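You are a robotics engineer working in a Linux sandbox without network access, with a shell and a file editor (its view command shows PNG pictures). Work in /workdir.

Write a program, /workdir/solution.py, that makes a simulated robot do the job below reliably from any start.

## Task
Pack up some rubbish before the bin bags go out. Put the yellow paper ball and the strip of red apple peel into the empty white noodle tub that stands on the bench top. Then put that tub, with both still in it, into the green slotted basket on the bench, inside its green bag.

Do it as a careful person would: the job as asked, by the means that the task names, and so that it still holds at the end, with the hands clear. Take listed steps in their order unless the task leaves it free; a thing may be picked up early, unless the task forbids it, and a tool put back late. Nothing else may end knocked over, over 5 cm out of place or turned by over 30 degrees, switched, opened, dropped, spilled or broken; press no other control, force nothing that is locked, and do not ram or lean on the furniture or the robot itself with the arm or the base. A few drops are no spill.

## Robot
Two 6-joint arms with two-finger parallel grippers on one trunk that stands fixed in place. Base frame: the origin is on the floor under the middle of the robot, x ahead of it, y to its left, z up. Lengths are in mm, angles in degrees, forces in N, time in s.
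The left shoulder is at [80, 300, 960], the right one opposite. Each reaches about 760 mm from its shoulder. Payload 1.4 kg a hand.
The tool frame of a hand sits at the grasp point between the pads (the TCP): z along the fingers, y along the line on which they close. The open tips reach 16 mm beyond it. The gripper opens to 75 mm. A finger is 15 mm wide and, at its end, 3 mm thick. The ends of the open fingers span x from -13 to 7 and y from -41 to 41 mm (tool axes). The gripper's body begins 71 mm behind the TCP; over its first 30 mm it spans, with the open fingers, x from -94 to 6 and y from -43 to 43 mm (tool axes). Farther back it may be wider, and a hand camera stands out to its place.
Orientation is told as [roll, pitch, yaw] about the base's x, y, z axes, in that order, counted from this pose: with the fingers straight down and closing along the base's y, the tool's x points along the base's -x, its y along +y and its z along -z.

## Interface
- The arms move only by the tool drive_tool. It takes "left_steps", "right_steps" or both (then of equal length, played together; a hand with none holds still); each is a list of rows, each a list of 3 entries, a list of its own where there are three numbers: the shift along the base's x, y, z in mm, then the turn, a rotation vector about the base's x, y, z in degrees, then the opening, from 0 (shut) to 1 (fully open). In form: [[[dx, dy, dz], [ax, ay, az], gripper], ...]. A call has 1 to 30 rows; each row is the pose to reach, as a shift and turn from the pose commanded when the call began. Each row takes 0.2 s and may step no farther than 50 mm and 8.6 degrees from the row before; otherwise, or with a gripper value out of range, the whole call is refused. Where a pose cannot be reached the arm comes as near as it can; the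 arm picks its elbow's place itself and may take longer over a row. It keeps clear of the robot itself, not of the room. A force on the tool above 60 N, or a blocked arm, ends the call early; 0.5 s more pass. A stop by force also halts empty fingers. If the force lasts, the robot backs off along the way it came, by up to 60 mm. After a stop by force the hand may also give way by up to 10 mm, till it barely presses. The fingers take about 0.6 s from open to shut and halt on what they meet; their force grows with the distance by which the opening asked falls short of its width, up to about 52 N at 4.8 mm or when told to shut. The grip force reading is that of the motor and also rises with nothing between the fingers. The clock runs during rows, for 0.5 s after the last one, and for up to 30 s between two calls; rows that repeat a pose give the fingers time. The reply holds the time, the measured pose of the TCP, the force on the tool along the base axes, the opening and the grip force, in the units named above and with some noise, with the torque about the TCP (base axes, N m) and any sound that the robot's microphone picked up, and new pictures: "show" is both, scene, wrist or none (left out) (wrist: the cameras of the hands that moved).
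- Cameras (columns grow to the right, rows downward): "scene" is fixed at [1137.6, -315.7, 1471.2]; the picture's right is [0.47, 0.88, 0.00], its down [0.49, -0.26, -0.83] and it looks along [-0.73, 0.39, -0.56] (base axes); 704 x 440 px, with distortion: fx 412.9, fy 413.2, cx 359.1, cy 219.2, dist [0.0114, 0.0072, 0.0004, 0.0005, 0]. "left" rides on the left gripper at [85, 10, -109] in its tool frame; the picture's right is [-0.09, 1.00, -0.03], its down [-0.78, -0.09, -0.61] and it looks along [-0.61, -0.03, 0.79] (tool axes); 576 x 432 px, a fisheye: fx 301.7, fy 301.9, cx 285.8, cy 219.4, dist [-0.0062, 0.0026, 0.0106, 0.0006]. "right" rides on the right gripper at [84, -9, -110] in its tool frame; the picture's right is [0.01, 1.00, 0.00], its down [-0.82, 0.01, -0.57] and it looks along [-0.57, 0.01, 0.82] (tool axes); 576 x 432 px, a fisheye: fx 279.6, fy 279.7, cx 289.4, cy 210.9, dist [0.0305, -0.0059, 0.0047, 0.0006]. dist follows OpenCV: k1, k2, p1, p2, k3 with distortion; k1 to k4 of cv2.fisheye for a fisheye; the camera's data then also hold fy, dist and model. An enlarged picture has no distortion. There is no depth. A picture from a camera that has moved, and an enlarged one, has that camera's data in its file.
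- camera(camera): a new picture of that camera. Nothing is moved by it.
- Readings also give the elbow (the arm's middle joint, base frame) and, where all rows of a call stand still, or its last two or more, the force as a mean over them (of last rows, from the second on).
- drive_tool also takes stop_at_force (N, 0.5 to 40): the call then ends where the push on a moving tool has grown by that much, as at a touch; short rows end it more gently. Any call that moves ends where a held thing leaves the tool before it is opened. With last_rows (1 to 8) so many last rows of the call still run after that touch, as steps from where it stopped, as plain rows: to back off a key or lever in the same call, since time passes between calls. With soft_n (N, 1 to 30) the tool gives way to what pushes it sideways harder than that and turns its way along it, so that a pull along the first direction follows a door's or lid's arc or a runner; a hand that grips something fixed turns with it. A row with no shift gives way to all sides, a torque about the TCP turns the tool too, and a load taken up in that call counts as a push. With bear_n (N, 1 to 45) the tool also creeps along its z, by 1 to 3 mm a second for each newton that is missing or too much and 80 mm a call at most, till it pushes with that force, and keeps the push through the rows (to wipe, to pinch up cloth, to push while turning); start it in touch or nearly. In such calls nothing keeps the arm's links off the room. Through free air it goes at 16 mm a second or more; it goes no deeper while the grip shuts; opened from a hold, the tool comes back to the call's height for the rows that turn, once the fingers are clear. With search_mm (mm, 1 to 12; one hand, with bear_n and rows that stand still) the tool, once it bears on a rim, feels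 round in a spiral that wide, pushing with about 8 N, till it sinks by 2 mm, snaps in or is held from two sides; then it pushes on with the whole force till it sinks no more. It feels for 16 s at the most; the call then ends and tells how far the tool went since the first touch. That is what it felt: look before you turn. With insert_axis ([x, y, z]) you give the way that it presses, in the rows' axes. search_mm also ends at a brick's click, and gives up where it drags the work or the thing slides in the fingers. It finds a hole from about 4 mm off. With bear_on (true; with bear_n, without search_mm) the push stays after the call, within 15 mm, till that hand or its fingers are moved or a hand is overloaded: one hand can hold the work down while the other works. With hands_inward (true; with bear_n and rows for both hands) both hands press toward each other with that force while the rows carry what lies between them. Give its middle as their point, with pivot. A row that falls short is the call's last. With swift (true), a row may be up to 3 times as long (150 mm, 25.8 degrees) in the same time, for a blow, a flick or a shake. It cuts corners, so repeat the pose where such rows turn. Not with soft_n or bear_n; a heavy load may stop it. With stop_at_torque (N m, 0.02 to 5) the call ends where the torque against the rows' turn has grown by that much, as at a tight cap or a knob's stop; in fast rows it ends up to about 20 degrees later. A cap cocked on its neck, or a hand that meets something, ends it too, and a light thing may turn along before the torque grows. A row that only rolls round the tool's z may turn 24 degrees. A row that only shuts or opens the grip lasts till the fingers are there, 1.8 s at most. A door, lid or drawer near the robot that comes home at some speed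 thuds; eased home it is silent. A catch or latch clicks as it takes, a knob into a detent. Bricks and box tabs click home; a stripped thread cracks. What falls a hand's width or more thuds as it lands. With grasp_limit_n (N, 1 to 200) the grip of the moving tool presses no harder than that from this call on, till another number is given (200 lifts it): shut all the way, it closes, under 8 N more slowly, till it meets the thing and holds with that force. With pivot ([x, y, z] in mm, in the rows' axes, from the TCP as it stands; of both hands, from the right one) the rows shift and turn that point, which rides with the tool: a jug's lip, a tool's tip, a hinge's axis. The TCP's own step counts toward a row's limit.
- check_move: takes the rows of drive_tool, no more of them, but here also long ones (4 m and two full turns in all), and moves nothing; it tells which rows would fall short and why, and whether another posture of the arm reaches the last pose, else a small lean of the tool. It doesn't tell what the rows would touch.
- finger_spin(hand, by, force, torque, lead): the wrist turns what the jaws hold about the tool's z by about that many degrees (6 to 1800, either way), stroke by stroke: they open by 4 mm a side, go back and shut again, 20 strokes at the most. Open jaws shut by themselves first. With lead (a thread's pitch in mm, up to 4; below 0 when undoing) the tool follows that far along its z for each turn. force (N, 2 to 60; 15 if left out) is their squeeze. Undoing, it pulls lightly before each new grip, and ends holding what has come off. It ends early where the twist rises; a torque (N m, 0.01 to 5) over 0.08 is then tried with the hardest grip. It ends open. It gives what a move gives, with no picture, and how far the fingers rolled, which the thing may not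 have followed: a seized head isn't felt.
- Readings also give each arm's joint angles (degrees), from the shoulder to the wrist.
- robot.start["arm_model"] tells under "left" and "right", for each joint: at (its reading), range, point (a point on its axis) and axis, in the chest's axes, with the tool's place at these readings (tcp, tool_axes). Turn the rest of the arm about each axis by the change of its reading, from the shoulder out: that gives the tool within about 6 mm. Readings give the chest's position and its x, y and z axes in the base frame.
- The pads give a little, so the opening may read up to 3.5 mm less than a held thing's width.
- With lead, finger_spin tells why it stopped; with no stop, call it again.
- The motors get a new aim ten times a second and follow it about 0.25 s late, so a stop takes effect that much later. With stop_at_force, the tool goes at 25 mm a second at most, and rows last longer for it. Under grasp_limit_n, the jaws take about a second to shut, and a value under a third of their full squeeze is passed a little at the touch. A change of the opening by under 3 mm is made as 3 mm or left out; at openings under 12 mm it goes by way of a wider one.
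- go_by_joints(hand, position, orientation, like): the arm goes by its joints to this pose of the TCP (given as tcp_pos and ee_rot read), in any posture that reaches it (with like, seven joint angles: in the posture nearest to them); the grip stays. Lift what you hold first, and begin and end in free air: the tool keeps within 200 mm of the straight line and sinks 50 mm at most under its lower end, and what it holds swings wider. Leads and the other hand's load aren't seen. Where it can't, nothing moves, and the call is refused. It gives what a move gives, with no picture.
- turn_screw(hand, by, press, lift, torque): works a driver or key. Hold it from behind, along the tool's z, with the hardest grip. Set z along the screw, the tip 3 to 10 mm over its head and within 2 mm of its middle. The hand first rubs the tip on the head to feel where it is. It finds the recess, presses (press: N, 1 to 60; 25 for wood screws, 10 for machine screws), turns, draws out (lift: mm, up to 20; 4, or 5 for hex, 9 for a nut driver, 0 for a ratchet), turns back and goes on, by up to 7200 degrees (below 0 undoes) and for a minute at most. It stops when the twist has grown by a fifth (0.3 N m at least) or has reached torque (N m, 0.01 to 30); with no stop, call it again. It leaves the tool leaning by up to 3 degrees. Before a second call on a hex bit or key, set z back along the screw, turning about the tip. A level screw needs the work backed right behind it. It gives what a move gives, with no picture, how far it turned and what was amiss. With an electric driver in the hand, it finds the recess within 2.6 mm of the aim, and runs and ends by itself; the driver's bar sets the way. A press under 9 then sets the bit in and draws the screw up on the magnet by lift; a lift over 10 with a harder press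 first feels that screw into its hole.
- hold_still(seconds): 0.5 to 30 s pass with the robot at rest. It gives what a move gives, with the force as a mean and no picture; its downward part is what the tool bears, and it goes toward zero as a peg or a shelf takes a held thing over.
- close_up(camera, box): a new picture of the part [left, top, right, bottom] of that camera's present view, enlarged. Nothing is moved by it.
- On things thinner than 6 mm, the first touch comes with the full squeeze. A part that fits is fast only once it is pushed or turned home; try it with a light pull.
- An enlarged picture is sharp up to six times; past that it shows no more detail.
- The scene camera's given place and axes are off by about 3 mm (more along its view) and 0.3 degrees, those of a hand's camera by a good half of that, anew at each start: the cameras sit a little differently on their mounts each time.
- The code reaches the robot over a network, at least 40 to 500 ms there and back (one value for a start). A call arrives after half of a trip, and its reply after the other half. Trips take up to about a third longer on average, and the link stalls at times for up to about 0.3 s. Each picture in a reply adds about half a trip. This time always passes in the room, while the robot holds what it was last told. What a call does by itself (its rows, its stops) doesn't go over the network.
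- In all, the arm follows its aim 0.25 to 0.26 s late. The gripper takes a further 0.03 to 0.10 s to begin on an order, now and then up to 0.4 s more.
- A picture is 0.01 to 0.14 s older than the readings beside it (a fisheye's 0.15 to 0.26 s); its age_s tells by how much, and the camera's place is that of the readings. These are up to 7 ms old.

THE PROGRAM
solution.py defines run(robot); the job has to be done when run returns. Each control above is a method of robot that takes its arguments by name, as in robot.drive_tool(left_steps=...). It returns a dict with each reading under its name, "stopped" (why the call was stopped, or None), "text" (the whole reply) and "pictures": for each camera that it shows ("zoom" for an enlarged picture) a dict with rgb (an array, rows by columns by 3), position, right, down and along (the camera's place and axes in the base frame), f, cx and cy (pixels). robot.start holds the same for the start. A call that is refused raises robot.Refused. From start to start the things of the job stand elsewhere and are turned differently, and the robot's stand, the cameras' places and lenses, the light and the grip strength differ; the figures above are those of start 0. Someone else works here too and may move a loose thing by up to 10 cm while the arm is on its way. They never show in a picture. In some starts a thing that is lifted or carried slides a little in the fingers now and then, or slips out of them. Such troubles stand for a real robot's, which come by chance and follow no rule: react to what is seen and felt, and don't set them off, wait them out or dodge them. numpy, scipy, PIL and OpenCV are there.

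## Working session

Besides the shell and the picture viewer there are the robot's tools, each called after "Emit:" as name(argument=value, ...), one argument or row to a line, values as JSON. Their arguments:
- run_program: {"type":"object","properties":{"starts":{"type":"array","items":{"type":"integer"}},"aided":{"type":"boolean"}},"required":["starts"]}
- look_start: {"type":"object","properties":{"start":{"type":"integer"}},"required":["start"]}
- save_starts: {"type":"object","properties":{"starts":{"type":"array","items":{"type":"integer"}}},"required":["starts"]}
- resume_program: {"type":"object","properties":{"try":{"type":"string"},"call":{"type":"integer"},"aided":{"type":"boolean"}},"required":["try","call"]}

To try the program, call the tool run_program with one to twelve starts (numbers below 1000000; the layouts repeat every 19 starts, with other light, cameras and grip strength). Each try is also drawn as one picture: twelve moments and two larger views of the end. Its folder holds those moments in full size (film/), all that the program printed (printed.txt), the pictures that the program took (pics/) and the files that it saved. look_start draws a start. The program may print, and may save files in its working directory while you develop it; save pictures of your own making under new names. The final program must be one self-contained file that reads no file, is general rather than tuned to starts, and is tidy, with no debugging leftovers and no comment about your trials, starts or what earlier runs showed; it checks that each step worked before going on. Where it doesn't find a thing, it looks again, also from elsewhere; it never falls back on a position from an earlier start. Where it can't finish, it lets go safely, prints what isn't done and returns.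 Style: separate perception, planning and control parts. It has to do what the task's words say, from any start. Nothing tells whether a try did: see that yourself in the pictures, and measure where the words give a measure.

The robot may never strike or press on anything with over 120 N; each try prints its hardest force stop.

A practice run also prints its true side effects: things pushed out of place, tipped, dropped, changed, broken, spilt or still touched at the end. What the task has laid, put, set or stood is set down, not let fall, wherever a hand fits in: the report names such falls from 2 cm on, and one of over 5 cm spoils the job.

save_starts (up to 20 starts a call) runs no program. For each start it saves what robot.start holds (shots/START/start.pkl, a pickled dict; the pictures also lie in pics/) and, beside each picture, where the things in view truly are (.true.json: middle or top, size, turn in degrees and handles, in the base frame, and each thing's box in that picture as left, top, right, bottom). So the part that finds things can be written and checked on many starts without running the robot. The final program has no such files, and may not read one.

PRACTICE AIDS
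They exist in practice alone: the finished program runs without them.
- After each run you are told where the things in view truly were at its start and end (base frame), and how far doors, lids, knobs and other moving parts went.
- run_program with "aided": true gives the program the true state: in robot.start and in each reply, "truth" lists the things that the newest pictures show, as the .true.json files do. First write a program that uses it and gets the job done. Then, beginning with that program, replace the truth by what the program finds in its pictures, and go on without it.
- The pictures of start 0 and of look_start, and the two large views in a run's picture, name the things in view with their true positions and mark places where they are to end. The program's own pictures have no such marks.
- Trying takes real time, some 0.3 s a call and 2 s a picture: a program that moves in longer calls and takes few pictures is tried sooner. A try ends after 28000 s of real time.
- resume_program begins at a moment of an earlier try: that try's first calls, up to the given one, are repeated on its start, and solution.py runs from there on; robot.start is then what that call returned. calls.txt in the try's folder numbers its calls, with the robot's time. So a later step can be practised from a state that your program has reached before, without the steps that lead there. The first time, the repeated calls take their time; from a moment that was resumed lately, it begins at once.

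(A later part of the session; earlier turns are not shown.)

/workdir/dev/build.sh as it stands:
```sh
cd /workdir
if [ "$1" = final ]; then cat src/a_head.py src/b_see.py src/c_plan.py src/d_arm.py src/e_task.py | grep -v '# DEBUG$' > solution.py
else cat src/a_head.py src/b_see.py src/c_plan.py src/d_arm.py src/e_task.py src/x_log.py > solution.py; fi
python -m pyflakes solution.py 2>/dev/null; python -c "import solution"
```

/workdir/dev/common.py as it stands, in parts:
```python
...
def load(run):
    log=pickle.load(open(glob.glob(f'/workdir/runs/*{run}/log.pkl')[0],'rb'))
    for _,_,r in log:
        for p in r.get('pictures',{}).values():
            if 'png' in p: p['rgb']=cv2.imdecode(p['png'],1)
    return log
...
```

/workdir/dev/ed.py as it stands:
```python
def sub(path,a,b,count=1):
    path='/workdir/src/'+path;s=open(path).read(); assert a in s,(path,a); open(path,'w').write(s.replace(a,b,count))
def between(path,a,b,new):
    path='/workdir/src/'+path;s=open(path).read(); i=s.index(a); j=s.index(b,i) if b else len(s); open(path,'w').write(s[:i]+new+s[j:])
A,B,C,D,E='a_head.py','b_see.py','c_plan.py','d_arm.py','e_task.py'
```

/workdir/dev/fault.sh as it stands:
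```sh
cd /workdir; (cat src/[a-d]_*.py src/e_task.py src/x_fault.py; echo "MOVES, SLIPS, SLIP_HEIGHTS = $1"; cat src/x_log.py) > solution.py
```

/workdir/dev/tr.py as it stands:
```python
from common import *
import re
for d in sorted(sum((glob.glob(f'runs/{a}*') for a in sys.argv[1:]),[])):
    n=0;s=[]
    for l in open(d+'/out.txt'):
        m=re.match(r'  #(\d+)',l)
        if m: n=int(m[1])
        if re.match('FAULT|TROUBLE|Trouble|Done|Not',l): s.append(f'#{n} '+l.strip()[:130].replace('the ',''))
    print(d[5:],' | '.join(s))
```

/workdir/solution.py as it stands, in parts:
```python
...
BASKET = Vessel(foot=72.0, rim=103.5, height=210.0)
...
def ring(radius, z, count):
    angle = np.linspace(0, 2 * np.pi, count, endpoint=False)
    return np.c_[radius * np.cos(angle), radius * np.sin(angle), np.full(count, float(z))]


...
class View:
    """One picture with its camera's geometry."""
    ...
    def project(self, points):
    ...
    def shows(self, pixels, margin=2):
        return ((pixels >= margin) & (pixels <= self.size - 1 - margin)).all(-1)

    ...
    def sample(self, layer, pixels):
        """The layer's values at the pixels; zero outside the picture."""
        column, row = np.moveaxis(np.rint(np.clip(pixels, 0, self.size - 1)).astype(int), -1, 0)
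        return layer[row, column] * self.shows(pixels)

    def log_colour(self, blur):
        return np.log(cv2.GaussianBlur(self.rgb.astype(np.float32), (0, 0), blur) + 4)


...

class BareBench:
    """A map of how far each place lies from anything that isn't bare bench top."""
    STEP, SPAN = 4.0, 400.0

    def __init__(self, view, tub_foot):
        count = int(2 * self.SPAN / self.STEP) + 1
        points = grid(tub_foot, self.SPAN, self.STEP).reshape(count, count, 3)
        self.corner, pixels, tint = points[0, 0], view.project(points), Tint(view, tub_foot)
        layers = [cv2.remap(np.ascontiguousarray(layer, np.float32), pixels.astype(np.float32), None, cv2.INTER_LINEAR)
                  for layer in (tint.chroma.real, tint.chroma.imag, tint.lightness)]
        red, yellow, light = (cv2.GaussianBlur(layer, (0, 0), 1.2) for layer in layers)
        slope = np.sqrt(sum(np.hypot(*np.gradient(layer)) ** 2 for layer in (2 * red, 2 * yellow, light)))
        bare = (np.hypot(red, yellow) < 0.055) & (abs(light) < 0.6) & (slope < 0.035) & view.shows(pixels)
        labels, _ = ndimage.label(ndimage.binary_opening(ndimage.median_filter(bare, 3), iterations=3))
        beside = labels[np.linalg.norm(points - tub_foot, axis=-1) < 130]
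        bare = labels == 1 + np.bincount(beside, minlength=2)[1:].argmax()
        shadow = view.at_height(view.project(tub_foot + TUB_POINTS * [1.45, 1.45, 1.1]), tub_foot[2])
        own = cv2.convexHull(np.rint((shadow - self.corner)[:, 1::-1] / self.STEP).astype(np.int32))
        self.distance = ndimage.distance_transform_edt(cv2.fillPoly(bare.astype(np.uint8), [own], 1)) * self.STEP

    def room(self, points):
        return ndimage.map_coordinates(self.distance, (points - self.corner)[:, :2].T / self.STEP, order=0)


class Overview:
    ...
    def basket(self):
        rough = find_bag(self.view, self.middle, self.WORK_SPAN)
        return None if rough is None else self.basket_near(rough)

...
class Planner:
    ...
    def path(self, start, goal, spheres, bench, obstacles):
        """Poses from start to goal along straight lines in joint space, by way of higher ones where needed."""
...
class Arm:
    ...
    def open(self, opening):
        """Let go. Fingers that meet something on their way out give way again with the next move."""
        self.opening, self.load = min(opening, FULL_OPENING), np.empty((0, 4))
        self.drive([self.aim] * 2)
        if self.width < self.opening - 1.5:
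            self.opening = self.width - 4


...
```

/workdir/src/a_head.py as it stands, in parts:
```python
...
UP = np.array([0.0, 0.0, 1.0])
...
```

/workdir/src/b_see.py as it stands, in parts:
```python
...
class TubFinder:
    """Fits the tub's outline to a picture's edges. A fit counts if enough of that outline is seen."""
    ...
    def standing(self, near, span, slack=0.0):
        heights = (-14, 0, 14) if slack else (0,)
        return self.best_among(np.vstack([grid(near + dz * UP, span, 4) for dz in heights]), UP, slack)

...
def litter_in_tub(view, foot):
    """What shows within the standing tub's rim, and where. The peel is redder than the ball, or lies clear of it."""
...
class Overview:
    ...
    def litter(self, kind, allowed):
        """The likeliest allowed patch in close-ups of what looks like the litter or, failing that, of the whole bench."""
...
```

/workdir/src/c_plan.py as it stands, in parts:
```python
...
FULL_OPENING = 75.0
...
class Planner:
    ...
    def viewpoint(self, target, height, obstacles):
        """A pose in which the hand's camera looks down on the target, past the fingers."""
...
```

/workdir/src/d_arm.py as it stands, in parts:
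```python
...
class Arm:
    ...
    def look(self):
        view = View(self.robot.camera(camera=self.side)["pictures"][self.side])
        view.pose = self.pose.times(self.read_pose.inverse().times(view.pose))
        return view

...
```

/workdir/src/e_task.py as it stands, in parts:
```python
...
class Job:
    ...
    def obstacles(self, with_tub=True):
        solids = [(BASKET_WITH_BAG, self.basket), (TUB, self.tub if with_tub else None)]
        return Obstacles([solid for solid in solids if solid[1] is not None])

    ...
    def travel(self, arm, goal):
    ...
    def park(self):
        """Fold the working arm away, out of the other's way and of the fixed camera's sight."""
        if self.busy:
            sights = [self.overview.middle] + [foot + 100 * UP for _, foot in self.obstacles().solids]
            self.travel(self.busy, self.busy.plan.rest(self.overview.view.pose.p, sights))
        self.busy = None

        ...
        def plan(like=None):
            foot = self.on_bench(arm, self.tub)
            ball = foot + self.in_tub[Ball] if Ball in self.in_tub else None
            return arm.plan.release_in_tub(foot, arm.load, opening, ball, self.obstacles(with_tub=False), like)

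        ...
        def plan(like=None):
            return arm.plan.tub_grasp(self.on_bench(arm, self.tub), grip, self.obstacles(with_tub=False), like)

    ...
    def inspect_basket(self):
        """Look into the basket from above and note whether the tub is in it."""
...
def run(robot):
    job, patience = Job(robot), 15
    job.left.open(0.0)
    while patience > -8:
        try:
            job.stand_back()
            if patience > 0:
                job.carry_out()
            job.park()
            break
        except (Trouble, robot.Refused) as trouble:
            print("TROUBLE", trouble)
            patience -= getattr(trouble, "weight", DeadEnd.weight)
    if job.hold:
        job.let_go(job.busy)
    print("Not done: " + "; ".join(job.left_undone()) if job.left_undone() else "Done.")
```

```bash
cd /workdir; ls runs | tail -30; grep -H "in basket" runs/021*/out.txt runs/020*/out.txt runs/019*/out.txt runs/018*/out.txt; cat dev/common.py; cat dev/ends.py
```

```text
018_start86
018_start87
018_start88
018_start89
018_start90
018_start91
018_start92
018_start93
018_start94
018_start95
019_start100
019_start101
019_start102
019_start103
019_start96
019_start97
019_start98
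019_start99
020_start20
020_start23
020_start26
020_start29
020_start32
020_start35
021_start21
021_start24
021_start27
021_start30
021_start33
021_start36
runs/021_start21/out.txt:in basket [-34.7   9.4  32.6] [ 6.9 15.4 54.8] 0.5857142857142857 []
runs/021_start24/out.txt:in basket [-70.6 -43.2  18.9] [ 9.  -8.2 56. ] 0.5857142857142857 []
runs/021_start27/out.txt:in basket [-54.1  20.4  29.7] [10.2  5.4 56.1] 0.6857142857142857 []
runs/021_start30/out.txt:in basket [ 47.3 -52.7  16.4] [-2.1 -6.  56.9] 0.6571428571428571 []
runs/021_start33/out.txt:in basket [-37.5  17.9   8.7] [12.3 -8.8 55.3] 0.6142857142857143 [<class '<run_path>.Ball'>, <class '<run_path>.Peel'>]
runs/021_start36/out.txt:in basket [-3.2  3.  25.5] [ -5.6 -14.1  55.3] 0.6857142857142857 []
runs/020_start20/out.txt:in basket [-21.9  10.9  20.6] [13.7 -6.7 55.2] 0.9857142857142858 [<class '<run_path>.Ball'>, <class '<run_path>.Peel'>]
runs/020_start23/out.txt:in basket [-13.4   4.8  25. ] [13.9  9.6 54.8] 0.9571428571428572 [<class '<run_path>.Ball'>, <class '<run_path>.Peel'>]
runs/020_start26/out.txt:in basket [-8.9  5.5 26. ] [10.3 13.3 54.8] 0.9571428571428572 [<class '<run_path>.Ball'>, <class '<run_path>.Peel'>]
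runs/020_start29/out.txt:in basket [-19.2   0.   23.3] [ 9.7 15.8 54.2] 0.9857142857142858 [<class '<run_path>.Peel'>]
runs/020_start32/out.txt:in basket [  6.9 -10.4  16.6] [  7.5 -12.2  55.5] 0.9714285714285714 [<class '<run_path>.Ball'>, <class '<run_path>.Peel'>]
runs/020_start35/out.txt:in basket [-5.9 18.3 27. ] [  8.9 -12.   55.3] 1.0 [<class '<run_path>.Ball'>, <class '<run_path>.Peel'>]
runs/019_start100/out.txt:in basket [ 1.9 -1.5 28.4] [ 1.1 12.3 56. ] 1.0 [<class '<run_path>.Ball'>, <class '<run_path>.Peel'>]
runs/019_start101/out.txt:in basket [-9.2 -8.7 44.3] [ 5.9 15.3 54.9] 1.0 [<class '<run_path>.Ball'>, <class '<run_path>.Peel'>]
runs/019_start102/out.txt:in basket [-8.1 -1.4 41.2] [ 7.9 14.2 54.9] 1.0 [<class '<run_path>.Ball'>, <class '<run_path>.Peel'>]
runs/019_start103/out.txt:in basket [-28.2 -19.8  30. ] [ 7.  15.6 54.7] 0.9857142857142858 [<class '<run_path>.Ball'>, <class '<run_path>.Peel'>]
runs/019_start96/out.txt:in basket [ 4.2 17.1  5.5] [ 7.  -8.4 56.3] 0.9428571428571428 [<class '<run_path>.Ball'>, <class '<run_path>.Peel'>]
runs/019_start97/out.txt:in basket [ 3.2 12.8 37.2] [  0.7 -13.3  55.7] 0.9571428571428572 [<class '<run_path>.Ball'>, <class '<run_path>.Peel'>]
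runs/019_start98/out.txt:in basket [ 2.2 10.5  6.6] [ -8.8 -15.2  54.5] 0.9428571428571428 [<class '<run_path>.Ball'>, <class '<run_path>.Peel'>]
runs/019_start99/out.txt:in basket [-13.1   9.7   4.9] [11.5 11.7 54.9] 0.9 [<class '<run_path>.Ball'>, <class '<run_path>.Peel'>]
runs/018_start84/out.txt:in basket [-14.1   6.3  35.7] [ 6.2 13.9 55.3] 0.9714285714285714 [<class '<run_path>.Peel'>]
runs/018_start85/out.txt:in basket [  4.8  16.6 -12.8] [ 4.  13.4 55.6] 0.7857142857142857 [<class '<run_path>.Ball'>, <class '<run_path>.Peel'>]
runs/018_start86/out.txt:in basket [-10.3  -1.1  28.2] [ 7.8 15.  54.8] 1.0 [<class '<run_path>.Peel'>]
runs/018_start87/out.txt:in basket [-2.6  1.8 43.8] [ 6.6 15.1 54.9] 0.9714285714285714 [<class '<run_path>.Ball'>, <class '<run_path>.Peel'>]
runs/018_start88/out.txt:in basket [-5.1  3.8 21.2] [ 9.5 12.9 55. ] 0.9428571428571428 [<class '<run_path>.Ball'>, <class '<run_path>.Peel'>]
runs/018_start89/out.txt:in basket [-2.6  7.2 13.5] [  7.4 -12.4  55.4] 1.0 [<class '<run_path>.Ball'>, <class '<run_path>.Peel'>]
runs/018_start90/out.txt:in basket [-7.9  9.8 29.9] [10.4 -4.1 56.2] 0.9285714285714286 [<class '<run_path>.Ball'>, <class '<run_path>.Peel'>]
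runs/018_start91/out.txt:in basket [-1.7 -3.3 20.6] [ 7.2 15.4 54.7] 0.9142857142857143 [<class '<run_path>.Ball'>, <class '<run_path>.Peel'>]
runs/018_start92/out.txt:in basket [ 1.4 16.7 26. ] [  0.  -12.7  55.9] 1.0 [<class '<run_path>.Ball'>, <class '<run_path>.Peel'>]
runs/018_start93/out.txt:in basket [-12.1  -2.6  22.3] [ 9.9 15.6 54.3] 0.9857142857142858 [<class '<run_path>.Ball'>, <class '<run_path>.Peel'>]
runs/018_start94/out.txt:in basket [ 4.6 20.5 30.3] [ -2.5 -10.8  56.2] 1.0 [<class '<run_path>.Ball'>, <class '<run_path>.Peel'>]
runs/018_start95/out.txt:in basket [-2.5  7.1 21.1] [ 6.2 14.6 55.1] 0.9428571428571428 [<class '<run_path>.Ball'>, <class '<run_path>.Peel'>]
import sys;sys.path.insert(0,'/workdir')
import pickle,numpy as np,cv2,glob,json
np.set_printoptions(precision=1,suppress=True,linewidth=200)
def load(run):
    log=pickle.load(open(glob.glob(f'/workdir/runs/*{run}/log.pkl')[0],'rb'))
    for _,_,r in log:
        for p in r.get('pictures',{}).values():
            if 'png' in p: p['rgb']=cv2.imdecode(p['png'],1)
    return log
def shot(s):
    d=pickle.load(open(f'/workdir/shots/{s}/start.pkl','rb'));T=[]
    for c in('scene','right','left'): T+=json.load(open(f'/workdir/shots/{s}/pics/000_{c}.true.json'))['things']
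    return d,truth(T)
def truth(T):
    def g(n,f=lambda t:True):
        c=[t for t in T if t['name']==n and f(t)]
        return min(c,key=lambda t:t['centre'][1]) if c else None
    return dict(ball=g('paper ball',lambda t:t['size']==[60,55,48]),peel=g('apple peel'),tub=g('noodle tub',lambda t:t['centre'][1]<395 or t['centre'][0]>430),basket=g('waste basket',lambda t:t['centre'][1]<410))
from common import *
ims=[]
for d in sorted(sum((glob.glob(f'runs/{a}*') for a in sys.argv[1:]),[]),key=lambda d:int(d.split('start')[1])):
    f=sorted(glob.glob(d+'/pics/*left*.png'))[-1];im=cv2.imread(f);im=(255*(im/255.)**0.7).astype(np.uint8)[0:260,140:440]
    cv2.putText(im,d[9:],(4,14),0,0.5,(0,0,255),1);ims.append(im)
while len(ims)%4: ims.append(0*ims[0])
cv2.imwrite('view/a.png',np.vstack([np.hstack(ims[i:i+4]) for i in range(0,len(ims),4)]))
```

```bash
cd /workdir; sed -i 's/\[0:260,140:440\]/[0:300,90:490]/' dev/ends.py; PYTHONPATH=dev python dev/ends.py 021 020
```

```text
Traceback (most recent call last):
  File "/workdir/dev/ends.py", line 1, in <module>
    from common import *
  File "/workdir/dev/common.py", line 2, in <module>
    import pickle,numpy as np,cv2,glob,json
ModuleNotFoundError: No module named 'cv2'
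```

View /workdir/view/a.png

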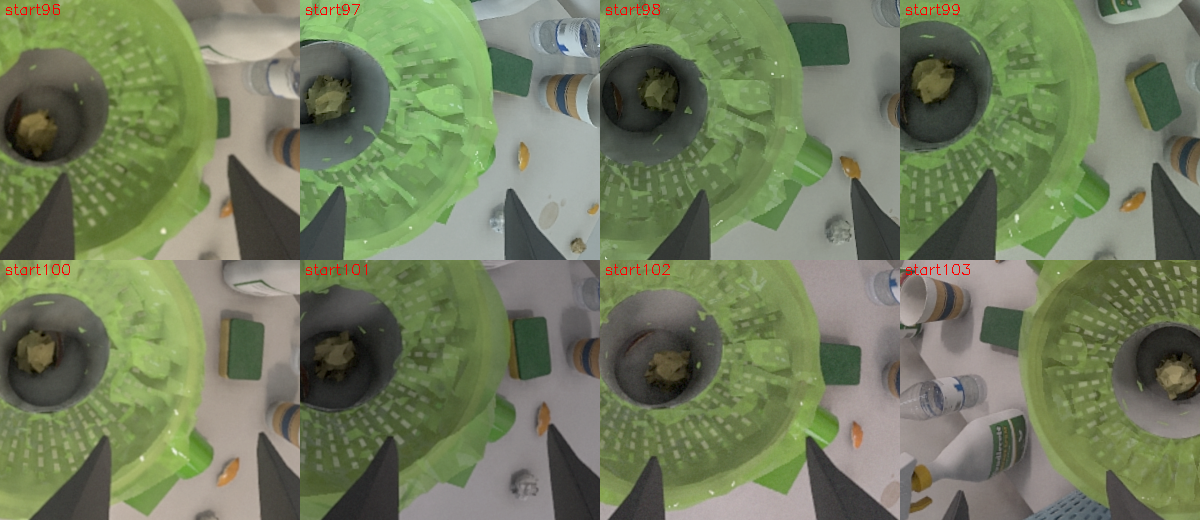

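```bash
cd /workdir; sed -i 's/\[0:300,90:490\]/[0:300,30:546]/' dev/ends.py; python dev/ends.py 021 020 && python -c "
import cv2;im=cv2.imread('view/a.png');cv2.imwrite('view/a.png',cv2.resize(im,None,fx=.7,fy=.7,interpolation=cv2.INTER_AREA))"
```

```text
(no output)
```

View /workdir/view/a.png

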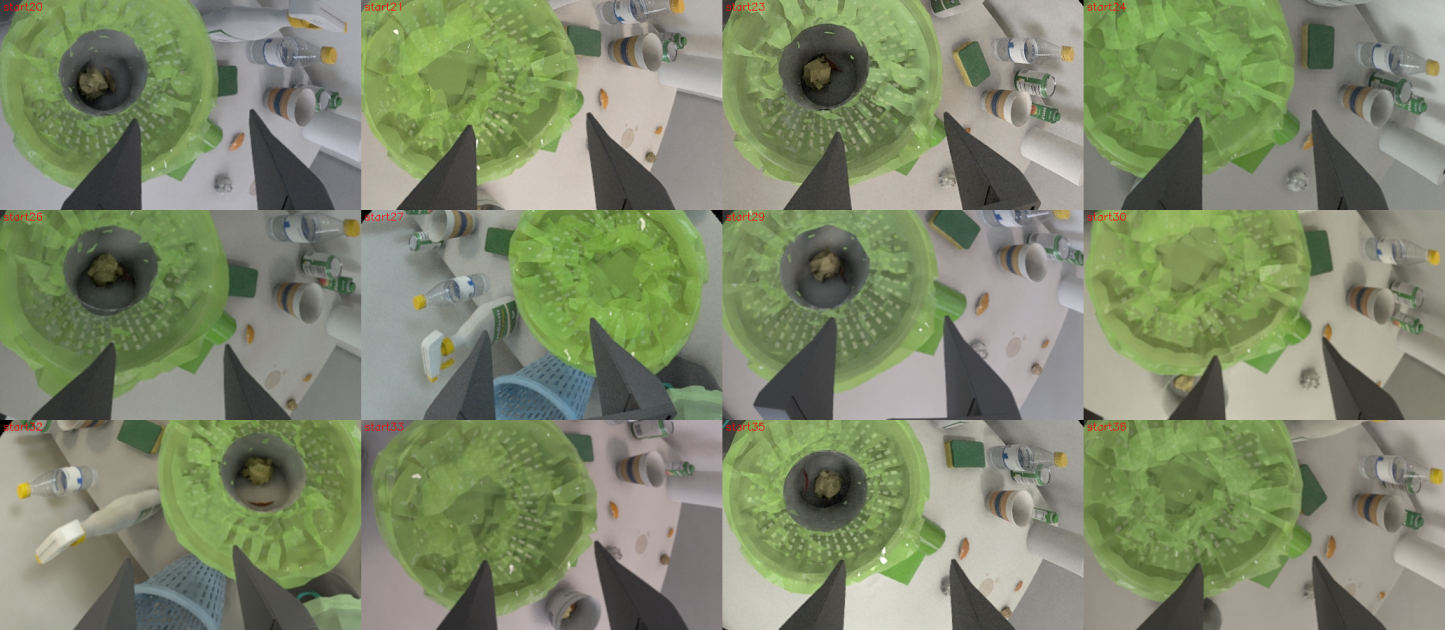

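```bash
cd /workdir/dev; python - <<'X'
from ed import *
sub(B,'''class BareBench:''','''def tub_in_bag(view, foot):
    """Whether, seen from above, something as large as the tub and not green fills the middle of the basket."""
    colour = view.log_colour(1.5)
    greenness = colour[..., 1] - (colour[..., 0] + colour[..., 2]) / 2
    rim = view.project(foot + ring(BASKET.rim, BASKET.height, 48))
    depths = view.project(foot + np.vstack([ring(radius, 100, radius) for radius in range(5, 65, 5)]))
    if view.shows(rim).mean() < 0.3:
        return False
    bag = np.percentile(view.sample(greenness, rim)[view.shows(rim)], 70)
    print("bag", bag, view.sample(greenness < 0.5 * bag, depths).mean())  # DEBUG
    return bag > 0.2 and view.sample(greenness < 0.5 * bag, depths).mean() > 0.25


class BareBench:''')
X
cd ..; sh dev/build.sh; cat > dev/inbag.py <<'X'
from common import *
import solution as S, re, os
for d in sorted(glob.glob('runs/01[5-9]*')+glob.glob('runs/02*')):
    if not os.path.exists(d+'/log.pkl'): continue
    o=open(d+'/out.txt').read()
    if 'in basket' not in o: continue
    log=load(d[5:])
    m=re.findall(r'survey .*\] \[(.*)\]',o)[-1]; b=np.array(m.split(),float)
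    p=[r['pictures']['left'] for n,k,r in log if n=='camera' and k['camera']=='left'][-1]
    print(d,end=' ');print(S.tub_in_bag(S.View(p),b))
X
python dev/inbag.py | paste - -
```

```text
runs/018_start84 bag 0.35858035 0.6692307692307692	True
runs/018_start85 bag 0.47854346 0.8435897435897436	True
runs/018_start86 bag 0.5754487 0.8871794871794871	True
runs/018_start87 bag 0.4799776 0.782051282051282	True
runs/018_start88 bag 0.6157012 0.6948717948717948	True
runs/018_start89 bag 0.67338544 0.6692307692307692	True
runs/018_start90 bag 0.5312327 0.8769230769230769	True
runs/018_start91 bag 0.45070058 0.7307692307692307	True
runs/018_start92 bag 0.61546487 0.8153846153846154	True
runs/018_start93 bag 0.5489301 0.7282051282051282	True
runs/018_start94 bag 0.44667453 0.7589743589743589	True
runs/018_start95 bag 0.548317 0.7461538461538462	True
runs/019_start100 bag 0.45648718 0.7923076923076923	True
runs/019_start101 bag 0.47621697 0.9282051282051282	True
runs/019_start102 bag 0.47772598 0.764102564102564	True
runs/019_start103 bag 0.4477315 0.7743589743589744	True
runs/019_start96 bag 0.53840315 0.7487179487179487	True
runs/019_start97 bag 0.532305 0.8717948717948718	True
runs/019_start98 bag 0.4652648 0.6948717948717948	True
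runs/019_start99 bag 0.5481281 0.7076923076923077	True
runs/020_start20 bag 0.48505592 0.841025641025641	True
runs/020_start23 bag 0.41711435 0.7512820512820513	True
runs/020_start26 bag 0.61650777 0.8153846153846154	True
runs/020_start29 bag 0.40405482 0.8307692307692308	True
runs/020_start32 bag 0.5252732 0.5461538461538461	True
runs/020_start35 bag 0.47670197 0.8512820512820513	True
runs/021_start21 bag 0.5161645 0.0	False
runs/021_start24 bag 0.5847169 0.0	False
runs/021_start27 bag 0.61943024 0.0	False
runs/021_start30 bag 0.46614578 0.0	False
runs/021_start33 bag 0.48724228 0.0	False
runs/021_start36 bag 0.46489295 0.0	False
```

```bash
cd /workdir/dev; python - <<'X'
from ed import *
between(E,'    def inspect_basket(self):','    # The whole','''    def inspect_basket(self):
        """Look into the basket from above and note whether the tub is in it, and whether it still holds litter."""
        arm, floor = self.left, self.basket + 20 * UP
        arm.opening = FULL_OPENING
        self.travel(arm, arm.plan.viewpoint(floor + 60 * UP, 330, self.obstacles()).pose)
        view = arm.look()
        self.tub_in_basket = tub_in_bag(view, self.basket)
        if self.tub_in_basket:
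            seen = TubFinder(view, floor).standing(floor, 48, 12)
            print("in basket", seen.foot - self.basket, seen.axis * 57.3, seen.share)  # DEBUG
            if not litter_in_tub(view, seen.foot):
                self.in_tub = {}
        self.park()

''')
X
cd ..; sed -n '/def inspect_basket/,/def stand_back/p' src/e_task.py; sh dev/fault.sh "False, ('TubWall',), (15,200)"; python -c "import solution"
```

```text
    def inspect_basket(self):
        """Look into the basket from above and note whether the tub is in it, and whether it still holds litter."""
        arm, floor = self.left, self.basket + 20 * UP
        arm.opening = FULL_OPENING
        self.travel(arm, arm.plan.viewpoint(floor + 60 * UP, 330, self.obstacles()).pose)
        view = arm.look()
        self.tub_in_basket = tub_in_bag(view, self.basket)
        if self.tub_in_basket:
            seen = TubFinder(view, floor).standing(floor, 48, 12)
            print("in basket", seen.foot - self.basket, seen.axis * 57.3, seen.share)  # DEBUG
            if not litter_in_tub(view, seen.foot):
                self.in_tub = {}
        self.park()

    # The whole

    def stand_back(self):
```

Emit:
run_program(
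  starts=[21,24,27,30,33,36],
  aided=true,
)

```text
start 21: the program ran to its end; ended at 232 s after 106 calls; force stops 0; side effects: none; picture: runs/022_start21/film.png
truly, at the start (base frame, mm): paper ball middle [569.0, -157.0, 775.0], turned -133.0 degrees; noodle tub middle [462.0, -33.0, 794.0], turned -42.0 degrees; apple peel middle [600.0, -316.0, 756.0], turned -34.0 degrees; waste basket middle [581.0, 207.0, 856.0], turned 45.0 degrees; black bin's bag middle [392.0, 436.0, 896.0]; black waste bin middle [389.0, 441.0, 871.0], turned 45.0 degrees; black bin's bag drawstring middle [393.0, 439.0, 920.0]; green basket's bag middle [579.0, 208.0, 890.0]; green basket's bag drawstring middle [581.0, 216.0, 892.0]; waste basket middle [673.0, 468.0, 856.0], turned 45.0 degrees
truly, at the end (base frame, mm): paper ball middle [565.0, 219.0, 808.0], turned -10.0 degrees; noodle tub middle [579.0, 211.0, 824.0], turned 11.0 degrees; apple peel middle [581.0, 240.0, 781.0], turned 170.0 degrees; waste basket middle [580.0, 209.0, 856.0], turned 45.0 degrees; black bin's bag drawstring middle [393.0, 439.0, 919.0]; black bin's bag middle [392.0, 436.0, 896.0]; black waste bin middle [389.0, 441.0, 871.0], turned 45.0 degrees; green basket's bag drawstring middle [579.0, 218.0, 901.0]; green basket's bag middle [578.0, 210.0, 875.0]
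truly, parts that move: spray bottle trigger turns from 0 (shut) to 20 (open) degrees: -0 at the start, -0 to -0 on the way, -0 at the end

start 24: the program ran to its end; ended at 200 s after 109 calls; force stops 0; side effects: none; picture: runs/022_start24/film.png
truly, at the start (base frame, mm): paper ball middle [574.0, -15.0, 789.0], turned 139.0 degrees; noodle tub middle [403.0, 118.0, 807.0], turned -176.0 degrees; apple peel middle [469.0, 5.0, 770.0], turned -69.0 degrees; waste basket middle [510.0, 340.0, 870.0], turned 42.0 degrees; green basket's bag middle [509.0, 341.0, 903.0]; green basket's bag drawstring middle [511.0, 350.0, 904.0]; black bin's bag middle [334.0, 580.0, 910.0]; black waste bin middle [332.0, 584.0, 885.0], turned 42.0 degrees; black bin's bag drawstring middle [335.0, 583.0, 934.0]; outer folded bag strip middle [658.0, 177.0, 777.0], its own corners [[539.0, 151.0, 765.0], [619.0, 62.0, 765.0], [698.0, 133.0, 765.0], [618.0, 222.0, 765.0]], 37% lying open; bin bag roll middle [673.0, 190.0, 784.0], turned -48.0 degrees; inner folded bag strip middle [672.0, 190.0, 781.0], its own corners [[619.0, 223.0, 765.0], [699.0, 134.0, 765.0], [715.0, 148.0, 766.0], [635.0, 237.0, 766.0]], 15% lying open; waste basket middle [617.0, 596.0, 870.0], turned 42.0 degrees
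truly, at the end (base frame, mm): paper ball middle [511.0, 343.0, 817.0], turned 119.0 degrees; noodle tub middle [508.0, 339.0, 835.0], turned -148.0 degrees; apple peel middle [476.0, 346.0, 798.0], turned 55.0 degrees; waste basket middle [510.0, 341.0, 870.0], turned 42.0 degrees; green basket's bag drawstring middle [506.0, 347.0, 916.0]; green basket's bag middle [507.0, 342.0, 889.0]; black bin's bag drawstring middle [335.0, 583.0, 934.0]; black bin's bag middle [334.0, 580.0, 910.0]; black waste bin middle [332.0, 584.0, 885.0], turned 42.0 degrees
truly, parts that move: spray bottle trigger turns from 0 (shut) to 20 (open) degrees: -0 at the start, -0 to -0 on the way, -0 at the end

start 27: the program ran to its end; ended at 192 s after 103 calls; force stops 0; side effects: none; picture: runs/022_start27/film.png
truly, at the start (base frame, mm): paper ball middle [651.0, -103.0, 789.0], turned 21.0 degrees; noodle tub middle [473.0, 57.0, 808.0], turned 68.0 degrees; apple peel middle [456.0, -62.0, 771.0], turned -52.0 degrees; waste basket middle [563.0, 265.0, 871.0], turned 44.0 degrees; black bin's bag middle [377.0, 496.0, 911.0]; black waste bin middle [374.0, 501.0, 885.0], turned 44.0 degrees; black bin's bag drawstring middle [378.0, 499.0, 934.0]; green basket's bag middle [562.0, 266.0, 904.0]; green basket's bag drawstring middle [564.0, 274.0, 907.0]; waste basket middle [658.0, 525.0, 871.0], turned 44.0 degrees
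truly, at the end (base frame, mm): paper ball middle [550.0, 263.0, 817.0], turned 4.0 degrees; noodle tub middle [561.0, 273.0, 831.0], turned 103.0 degrees; apple peel middle [530.0, 280.0, 792.0], turned 69.0 degrees; waste basket middle [560.0, 272.0, 871.0], turned 45.0 degrees; black bin's bag drawstring middle [378.0, 499.0, 934.0]; black bin's bag middle [377.0, 496.0, 911.0]; black waste bin middle [374.0, 501.0, 885.0], turned 44.0 degrees; green basket's bag drawstring middle [563.0, 281.0, 915.0]; green basket's bag middle [559.0, 273.0, 890.0]; noodle tub middle [376.0, 493.0, 814.0], turned 84.0 degrees
truly, parts that move: spray bottle trigger turns from 0 (shut) to 20 (open) degrees: -0 at the start, -0 to -0 on the way, -0 at the end

start 30: the program ran to its end; ended at 177 s after 102 calls; force stops 0; side effects: none; picture: runs/022_start30/film.png
truly, at the start (base frame, mm): paper ball middle [670.0, -35.0, 786.0], turned -107.0 degrees; noodle tub middle [497.0, 118.0, 805.0], turned -40.0 degrees; apple peel middle [415.0, 48.0, 768.0], turned -147.0 degrees; waste basket middle [540.0, 350.0, 868.0], turned 42.0 degrees; green basket's bag middle [539.0, 351.0, 901.0]; green basket's bag drawstring middle [541.0, 359.0, 904.0]; black bin's bag middle [365.0, 590.0, 908.0]; black waste bin middle [362.0, 594.0, 882.0], turned 42.0 degrees; black bin's bag drawstring middle [366.0, 593.0, 931.0]; outer folded bag strip middle [688.0, 187.0, 774.0], its own corners [[569.0, 161.0, 763.0], [648.0, 71.0, 763.0], [728.0, 143.0, 763.0], [648.0, 232.0, 763.0]], 37% lying open; bin bag roll middle [703.0, 200.0, 781.0], turned -48.0 degrees; inner folded bag strip middle [702.0, 200.0, 779.0], its own corners [[649.0, 233.0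, 763.0], [729.0, 143.0, 763.0], [745.0, 157.0, 763.0], [665.0, 247.0, 763.0]], 15% lying open
truly, at the end (base frame, mm): paper ball middle [523.0, 347.0, 828.0], turned -64.0 degrees; noodle tub middle [540.0, 340.0, 845.0], turned -22.0 degrees; apple peel middle [557.0, 342.0, 807.0], turned -97.0 degrees; waste basket middle [541.0, 348.0, 868.0], turned 41.0 degrees; green basket's bag drawstring middle [535.0, 348.0, 917.0]; green basket's bag middle [537.0, 350.0, 887.0]; black bin's bag drawstring middle [366.0, 593.0, 931.0]; black bin's bag middle [365.0, 590.0, 908.0]; black waste bin middle [362.0, 594.0, 882.0], turned 42.0 degrees
truly, parts that move: spray bottle trigger turns from 0 (shut) to 20 (open) degrees: -0 at the start, -0 to -0 on the way, -0 at the end

start 33: the program ran to its end; ended at 242 s after 138 calls; force stops 0; side effects: none; picture: runs/022_start33/film.png
truly, at the start (base frame, mm): paper ball middle [700.0, -309.0, 783.0], turned 127.0 degrees; noodle tub middle [619.0, -183.0, 802.0], turned 116.0 degrees; apple peel middle [523.0, -237.0, 764.0], turned -68.0 degrees; waste basket middle [595.0, 167.0, 864.0], turned 42.0 degrees; black bin's bag middle [417.0, 405.0, 904.0]; black waste bin middle [415.0, 409.0, 879.0], turned 42.0 degrees; black bin's bag drawstring middle [418.0, 408.0, 928.0]; noodle tub middle [416.0, 402.0, 807.0], turned 82.0 degrees; greasy napkin middle [417.0, 400.0, 799.0], turned 167.0 degrees; green basket's bag middle [594.0, 167.0, 898.0]; green basket's bag drawstring middle [596.0, 176.0, 899.0]; waste basket middle [700.0, 423.0, 864.0], turned 42.0 degrees; outer folded bag strip middle [744.0, 4.0, 771.0], its own corners [[625.0, -23.0, 759.0], [705.0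, -111.0, 759.0], [785.0, -40.0, 760.0], [704.0, 49.0, 760.0]], 37% lying open; bin bag roll middle [758.0, 18.0, 778.0], turned -48.0 degrees; inner folded bag strip middle [758.0, 18.0, 775.0], its own corners [[704.0, 50.0, 760.0], [785.0, -39.0, 760.0], [801.0, -25.0, 760.0], [720.0, 64.0, 760.0]], 15% lying open
truly, at the end (base frame, mm): paper ball middle [577.0, 201.0, 808.0], turned -150.0 degrees; noodle tub middle [593.0, 187.0, 824.0], turned 150.0 degrees; apple peel middle [601.0, 184.0, 789.0], turned 82.0 degrees; waste basket middle [594.0, 185.0, 864.0], turned 45.0 degrees; black bin's bag drawstring middle [418.0, 408.0, 927.0]; black bin's bag middle [417.0, 405.0, 904.0]; black waste bin middle [415.0, 409.0, 879.0], turned 42.0 degrees; noodle tub middle [415.0, 403.0, 806.0], turned 82.0 degrees; greasy napkin middle [416.0, 402.0, 798.0], turned 167.0 degrees; green basket's bag drawstring middle [597.0, 199.0, 912.0]; green basket's bag middle [593.0, 186.0, 884.0]

start 36: the program ran to its end; ended at 193 s after 104 calls; force stops 0; side effects: none; picture: runs/022_start36/film.png
truly, at the start (base frame, mm): paper ball middle [635.0, -83.0, 783.0], turned -6.0 degrees; noodle tub middle [444.0, 82.0, 802.0], turned 122.0 degrees; apple peel middle [557.0, -191.0, 764.0], turned 60.0 degrees; waste basket middle [519.0, 284.0, 864.0], turned 45.0 degrees; green basket's bag middle [517.0, 284.0, 898.0]; black bin's bag middle [328.0, 512.0, 904.0]; green basket's bag drawstring middle [519.0, 293.0, 900.0]; black waste bin middle [325.0, 516.0, 879.0], turned 45.0 degrees; black bin's bag drawstring middle [329.0, 514.0, 928.0]; waste basket middle [609.0, 546.0, 864.0], turned 45.0 degrees; outer folded bag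 strip middle [676.0, 130.0, 771.0], its own corners [[559.0, 97.0, 759.0], [644.0, 12.0, 759.0], [719.0, 89.0, 760.0], [634.0, 173.0, 760.0]], 37% lying open; bin bag roll middle [690.0, 144.0, 778.0], turned -45.0 degrees; inner folded bag strip middle [690.0, 144.0, 775.0], its own corners [[635.0, 173.0, 760.0], [720.0, 89.0, 760.0], [735.0, 104.0, 760.0], [650.0, 188.0, 760.0]], 15% lying open
truly, at the end (base frame, mm): paper ball middle [504.0, 296.0, 805.0], turned 99.0 degrees; noodle tub middle [520.0, 291.0, 824.0], turned 158.0 degrees; apple peel middle [510.0, 262.0, 795.0], turned 29.0 degrees; waste basket middle [518.0, 290.0, 864.0], turned 46.0 degrees; black bin's bag drawstring middle [329.0, 514.0, 928.0]; black bin's bag middle [328.0, 512.0, 904.0]; green basket's bag drawstring middle [519.0, 296.0, 908.0]; black waste bin middle [325.0, 516.0, 879.0], turned 45.0 degrees; green basket's bag middle [517.0, 290.0, 883.0]
truly, parts that move: spray bottle trigger turns from 0 (shut) to 20 (open) degrees: -0 at the start, -0 to -0 on the way, -0 at the end
```

```bash
cd /workdir; python dev/tr.py 022; ls runs/022_start33; cat dev/ev.py
```

```text
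022_start21 #68 FAULT slip tub 200.5 | #70 TROUBLE slipped | #105 Done.
022_start24 #71 FAULT slip tub 146.69999999999993 | #73 TROUBLE slipped | #108 Done.
022_start27 #65 FAULT slip tub 27.399999999999977 | #67 TROUBLE slipped | #102 Done.
022_start30 #65 FAULT slip tub 145.20000000000005 | #67 TROUBLE slipped | #101 Done.
022_start33 #97 FAULT slip tub 164.69999999999993 | #99 TROUBLE slipped | #137 Done.
022_start36 #66 FAULT slip tub 104.19999999999993 | #68 TROUBLE slipped | #103 Done.
calls.txt
film
film.png
log.pkl
out.txt
pics
printed.txt
solution.py
# events from aided logs: truth changes
from common import *
import re
for d in sorted(sum([glob.glob(f'runs/{a}*') if 'start' not in a else glob.glob(f'runs/{a}') for a in sys.argv[1:]],[])):
    log=pickle.load(open(d+'/log.pkl','rb'));prev={};print('==',d);w={'left':75,'right':75};ev=[]
    b=truth(log[0][2]['truth'])['tub']['foot_top_z'][0]
    for i,(n,k,r) in enumerate(log):
        T=truth(r.get('truth',[]));s=''
        for nm in('ball','peel','tub','basket'):
            if not T[nm]: continue
            c=np.array(T[nm]['centre'])
            if nm in prev and np.linalg.norm(c-prev[nm])>3.5:
                dl=c-prev[nm]
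                if not(nm!='tub' and T['tub'] and np.linalg.norm(dl-(T['tub']['centre']-prev['tub']))<0.5*np.linalg.norm(dl)) and not(np.linalg.norm(dl)>30 and n=='drive_tool' and any(np.linalg.norm(dl-k[h][-1][0])<0.5*np.linalg.norm(dl) for h in k if 'steps' in h)):
                    s+=f' {nm}{dl.astype(int).tolist()}h{int(c[2]-b)}t{T[nm]["tilt"]}'.replace(', ',',')
            prev[nm]=c
        if s: ev.append(f'#{i}'+(f"w{r[('left' if 'left_steps' in k else 'right')+'_gripper_width']:.0f}" if n=='drive_tool' else '')+s)
    print(' | '.join(ev))
    for l in open(d+'/out.txt'):
        if 'TROUBLE' in l or 'Error' in l: print('   ',l.strip()[:150])
```

```bash
cd /workdir/dev; python - <<'X'
from ed import *
sub(E,'print("TROUBLE", trouble)','print(f"Setback: {trouble}.")')
X
cd ..; sed -i "s/'TROUBLE'/'Setback'/g" dev/ev.py dev/tr.py; sed -i 's/TROUBLE/Setback/g' dev/tr.py; cat dev/tr.py; sh dev/build.sh; python -c "
import random;random.seed(5);print([random.randrange(1000,999999) for _ in range(48)])"
```

```text
from common import *
import re
for d in sorted(sum((glob.glob(f'runs/{a}*') for a in sys.argv[1:]),[])):
    n=0;s=[]
    for l in open(d+'/out.txt'):
        m=re.match(r'  #(\d+)',l)
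        if m: n=int(m[1])
        if re.match('FAULT|Setback|Trouble|Done|Not',l): s.append(f'#{n} '+l.strip()[:130].replace('the ',''))
    print(d[5:],' | '.join(s))
[654159, 268853, 778820, 376951, 834820, 724985, 989230, 883388, 776839, 684704, 968127, 556787, 31414, 882168, 489240, 814651, 990181, 262150, 681499, 55372, 945662, 165470, 119705, 390853, 492854, 911631, 259550, 400253, 571174, 107927, 602820, 262442, 14751, 767701, 228257, 428977, 294058, 191920, 961857, 910596, 803921, 409354, 168357, 799936, 836869, 76425, 146508, 648942]
```

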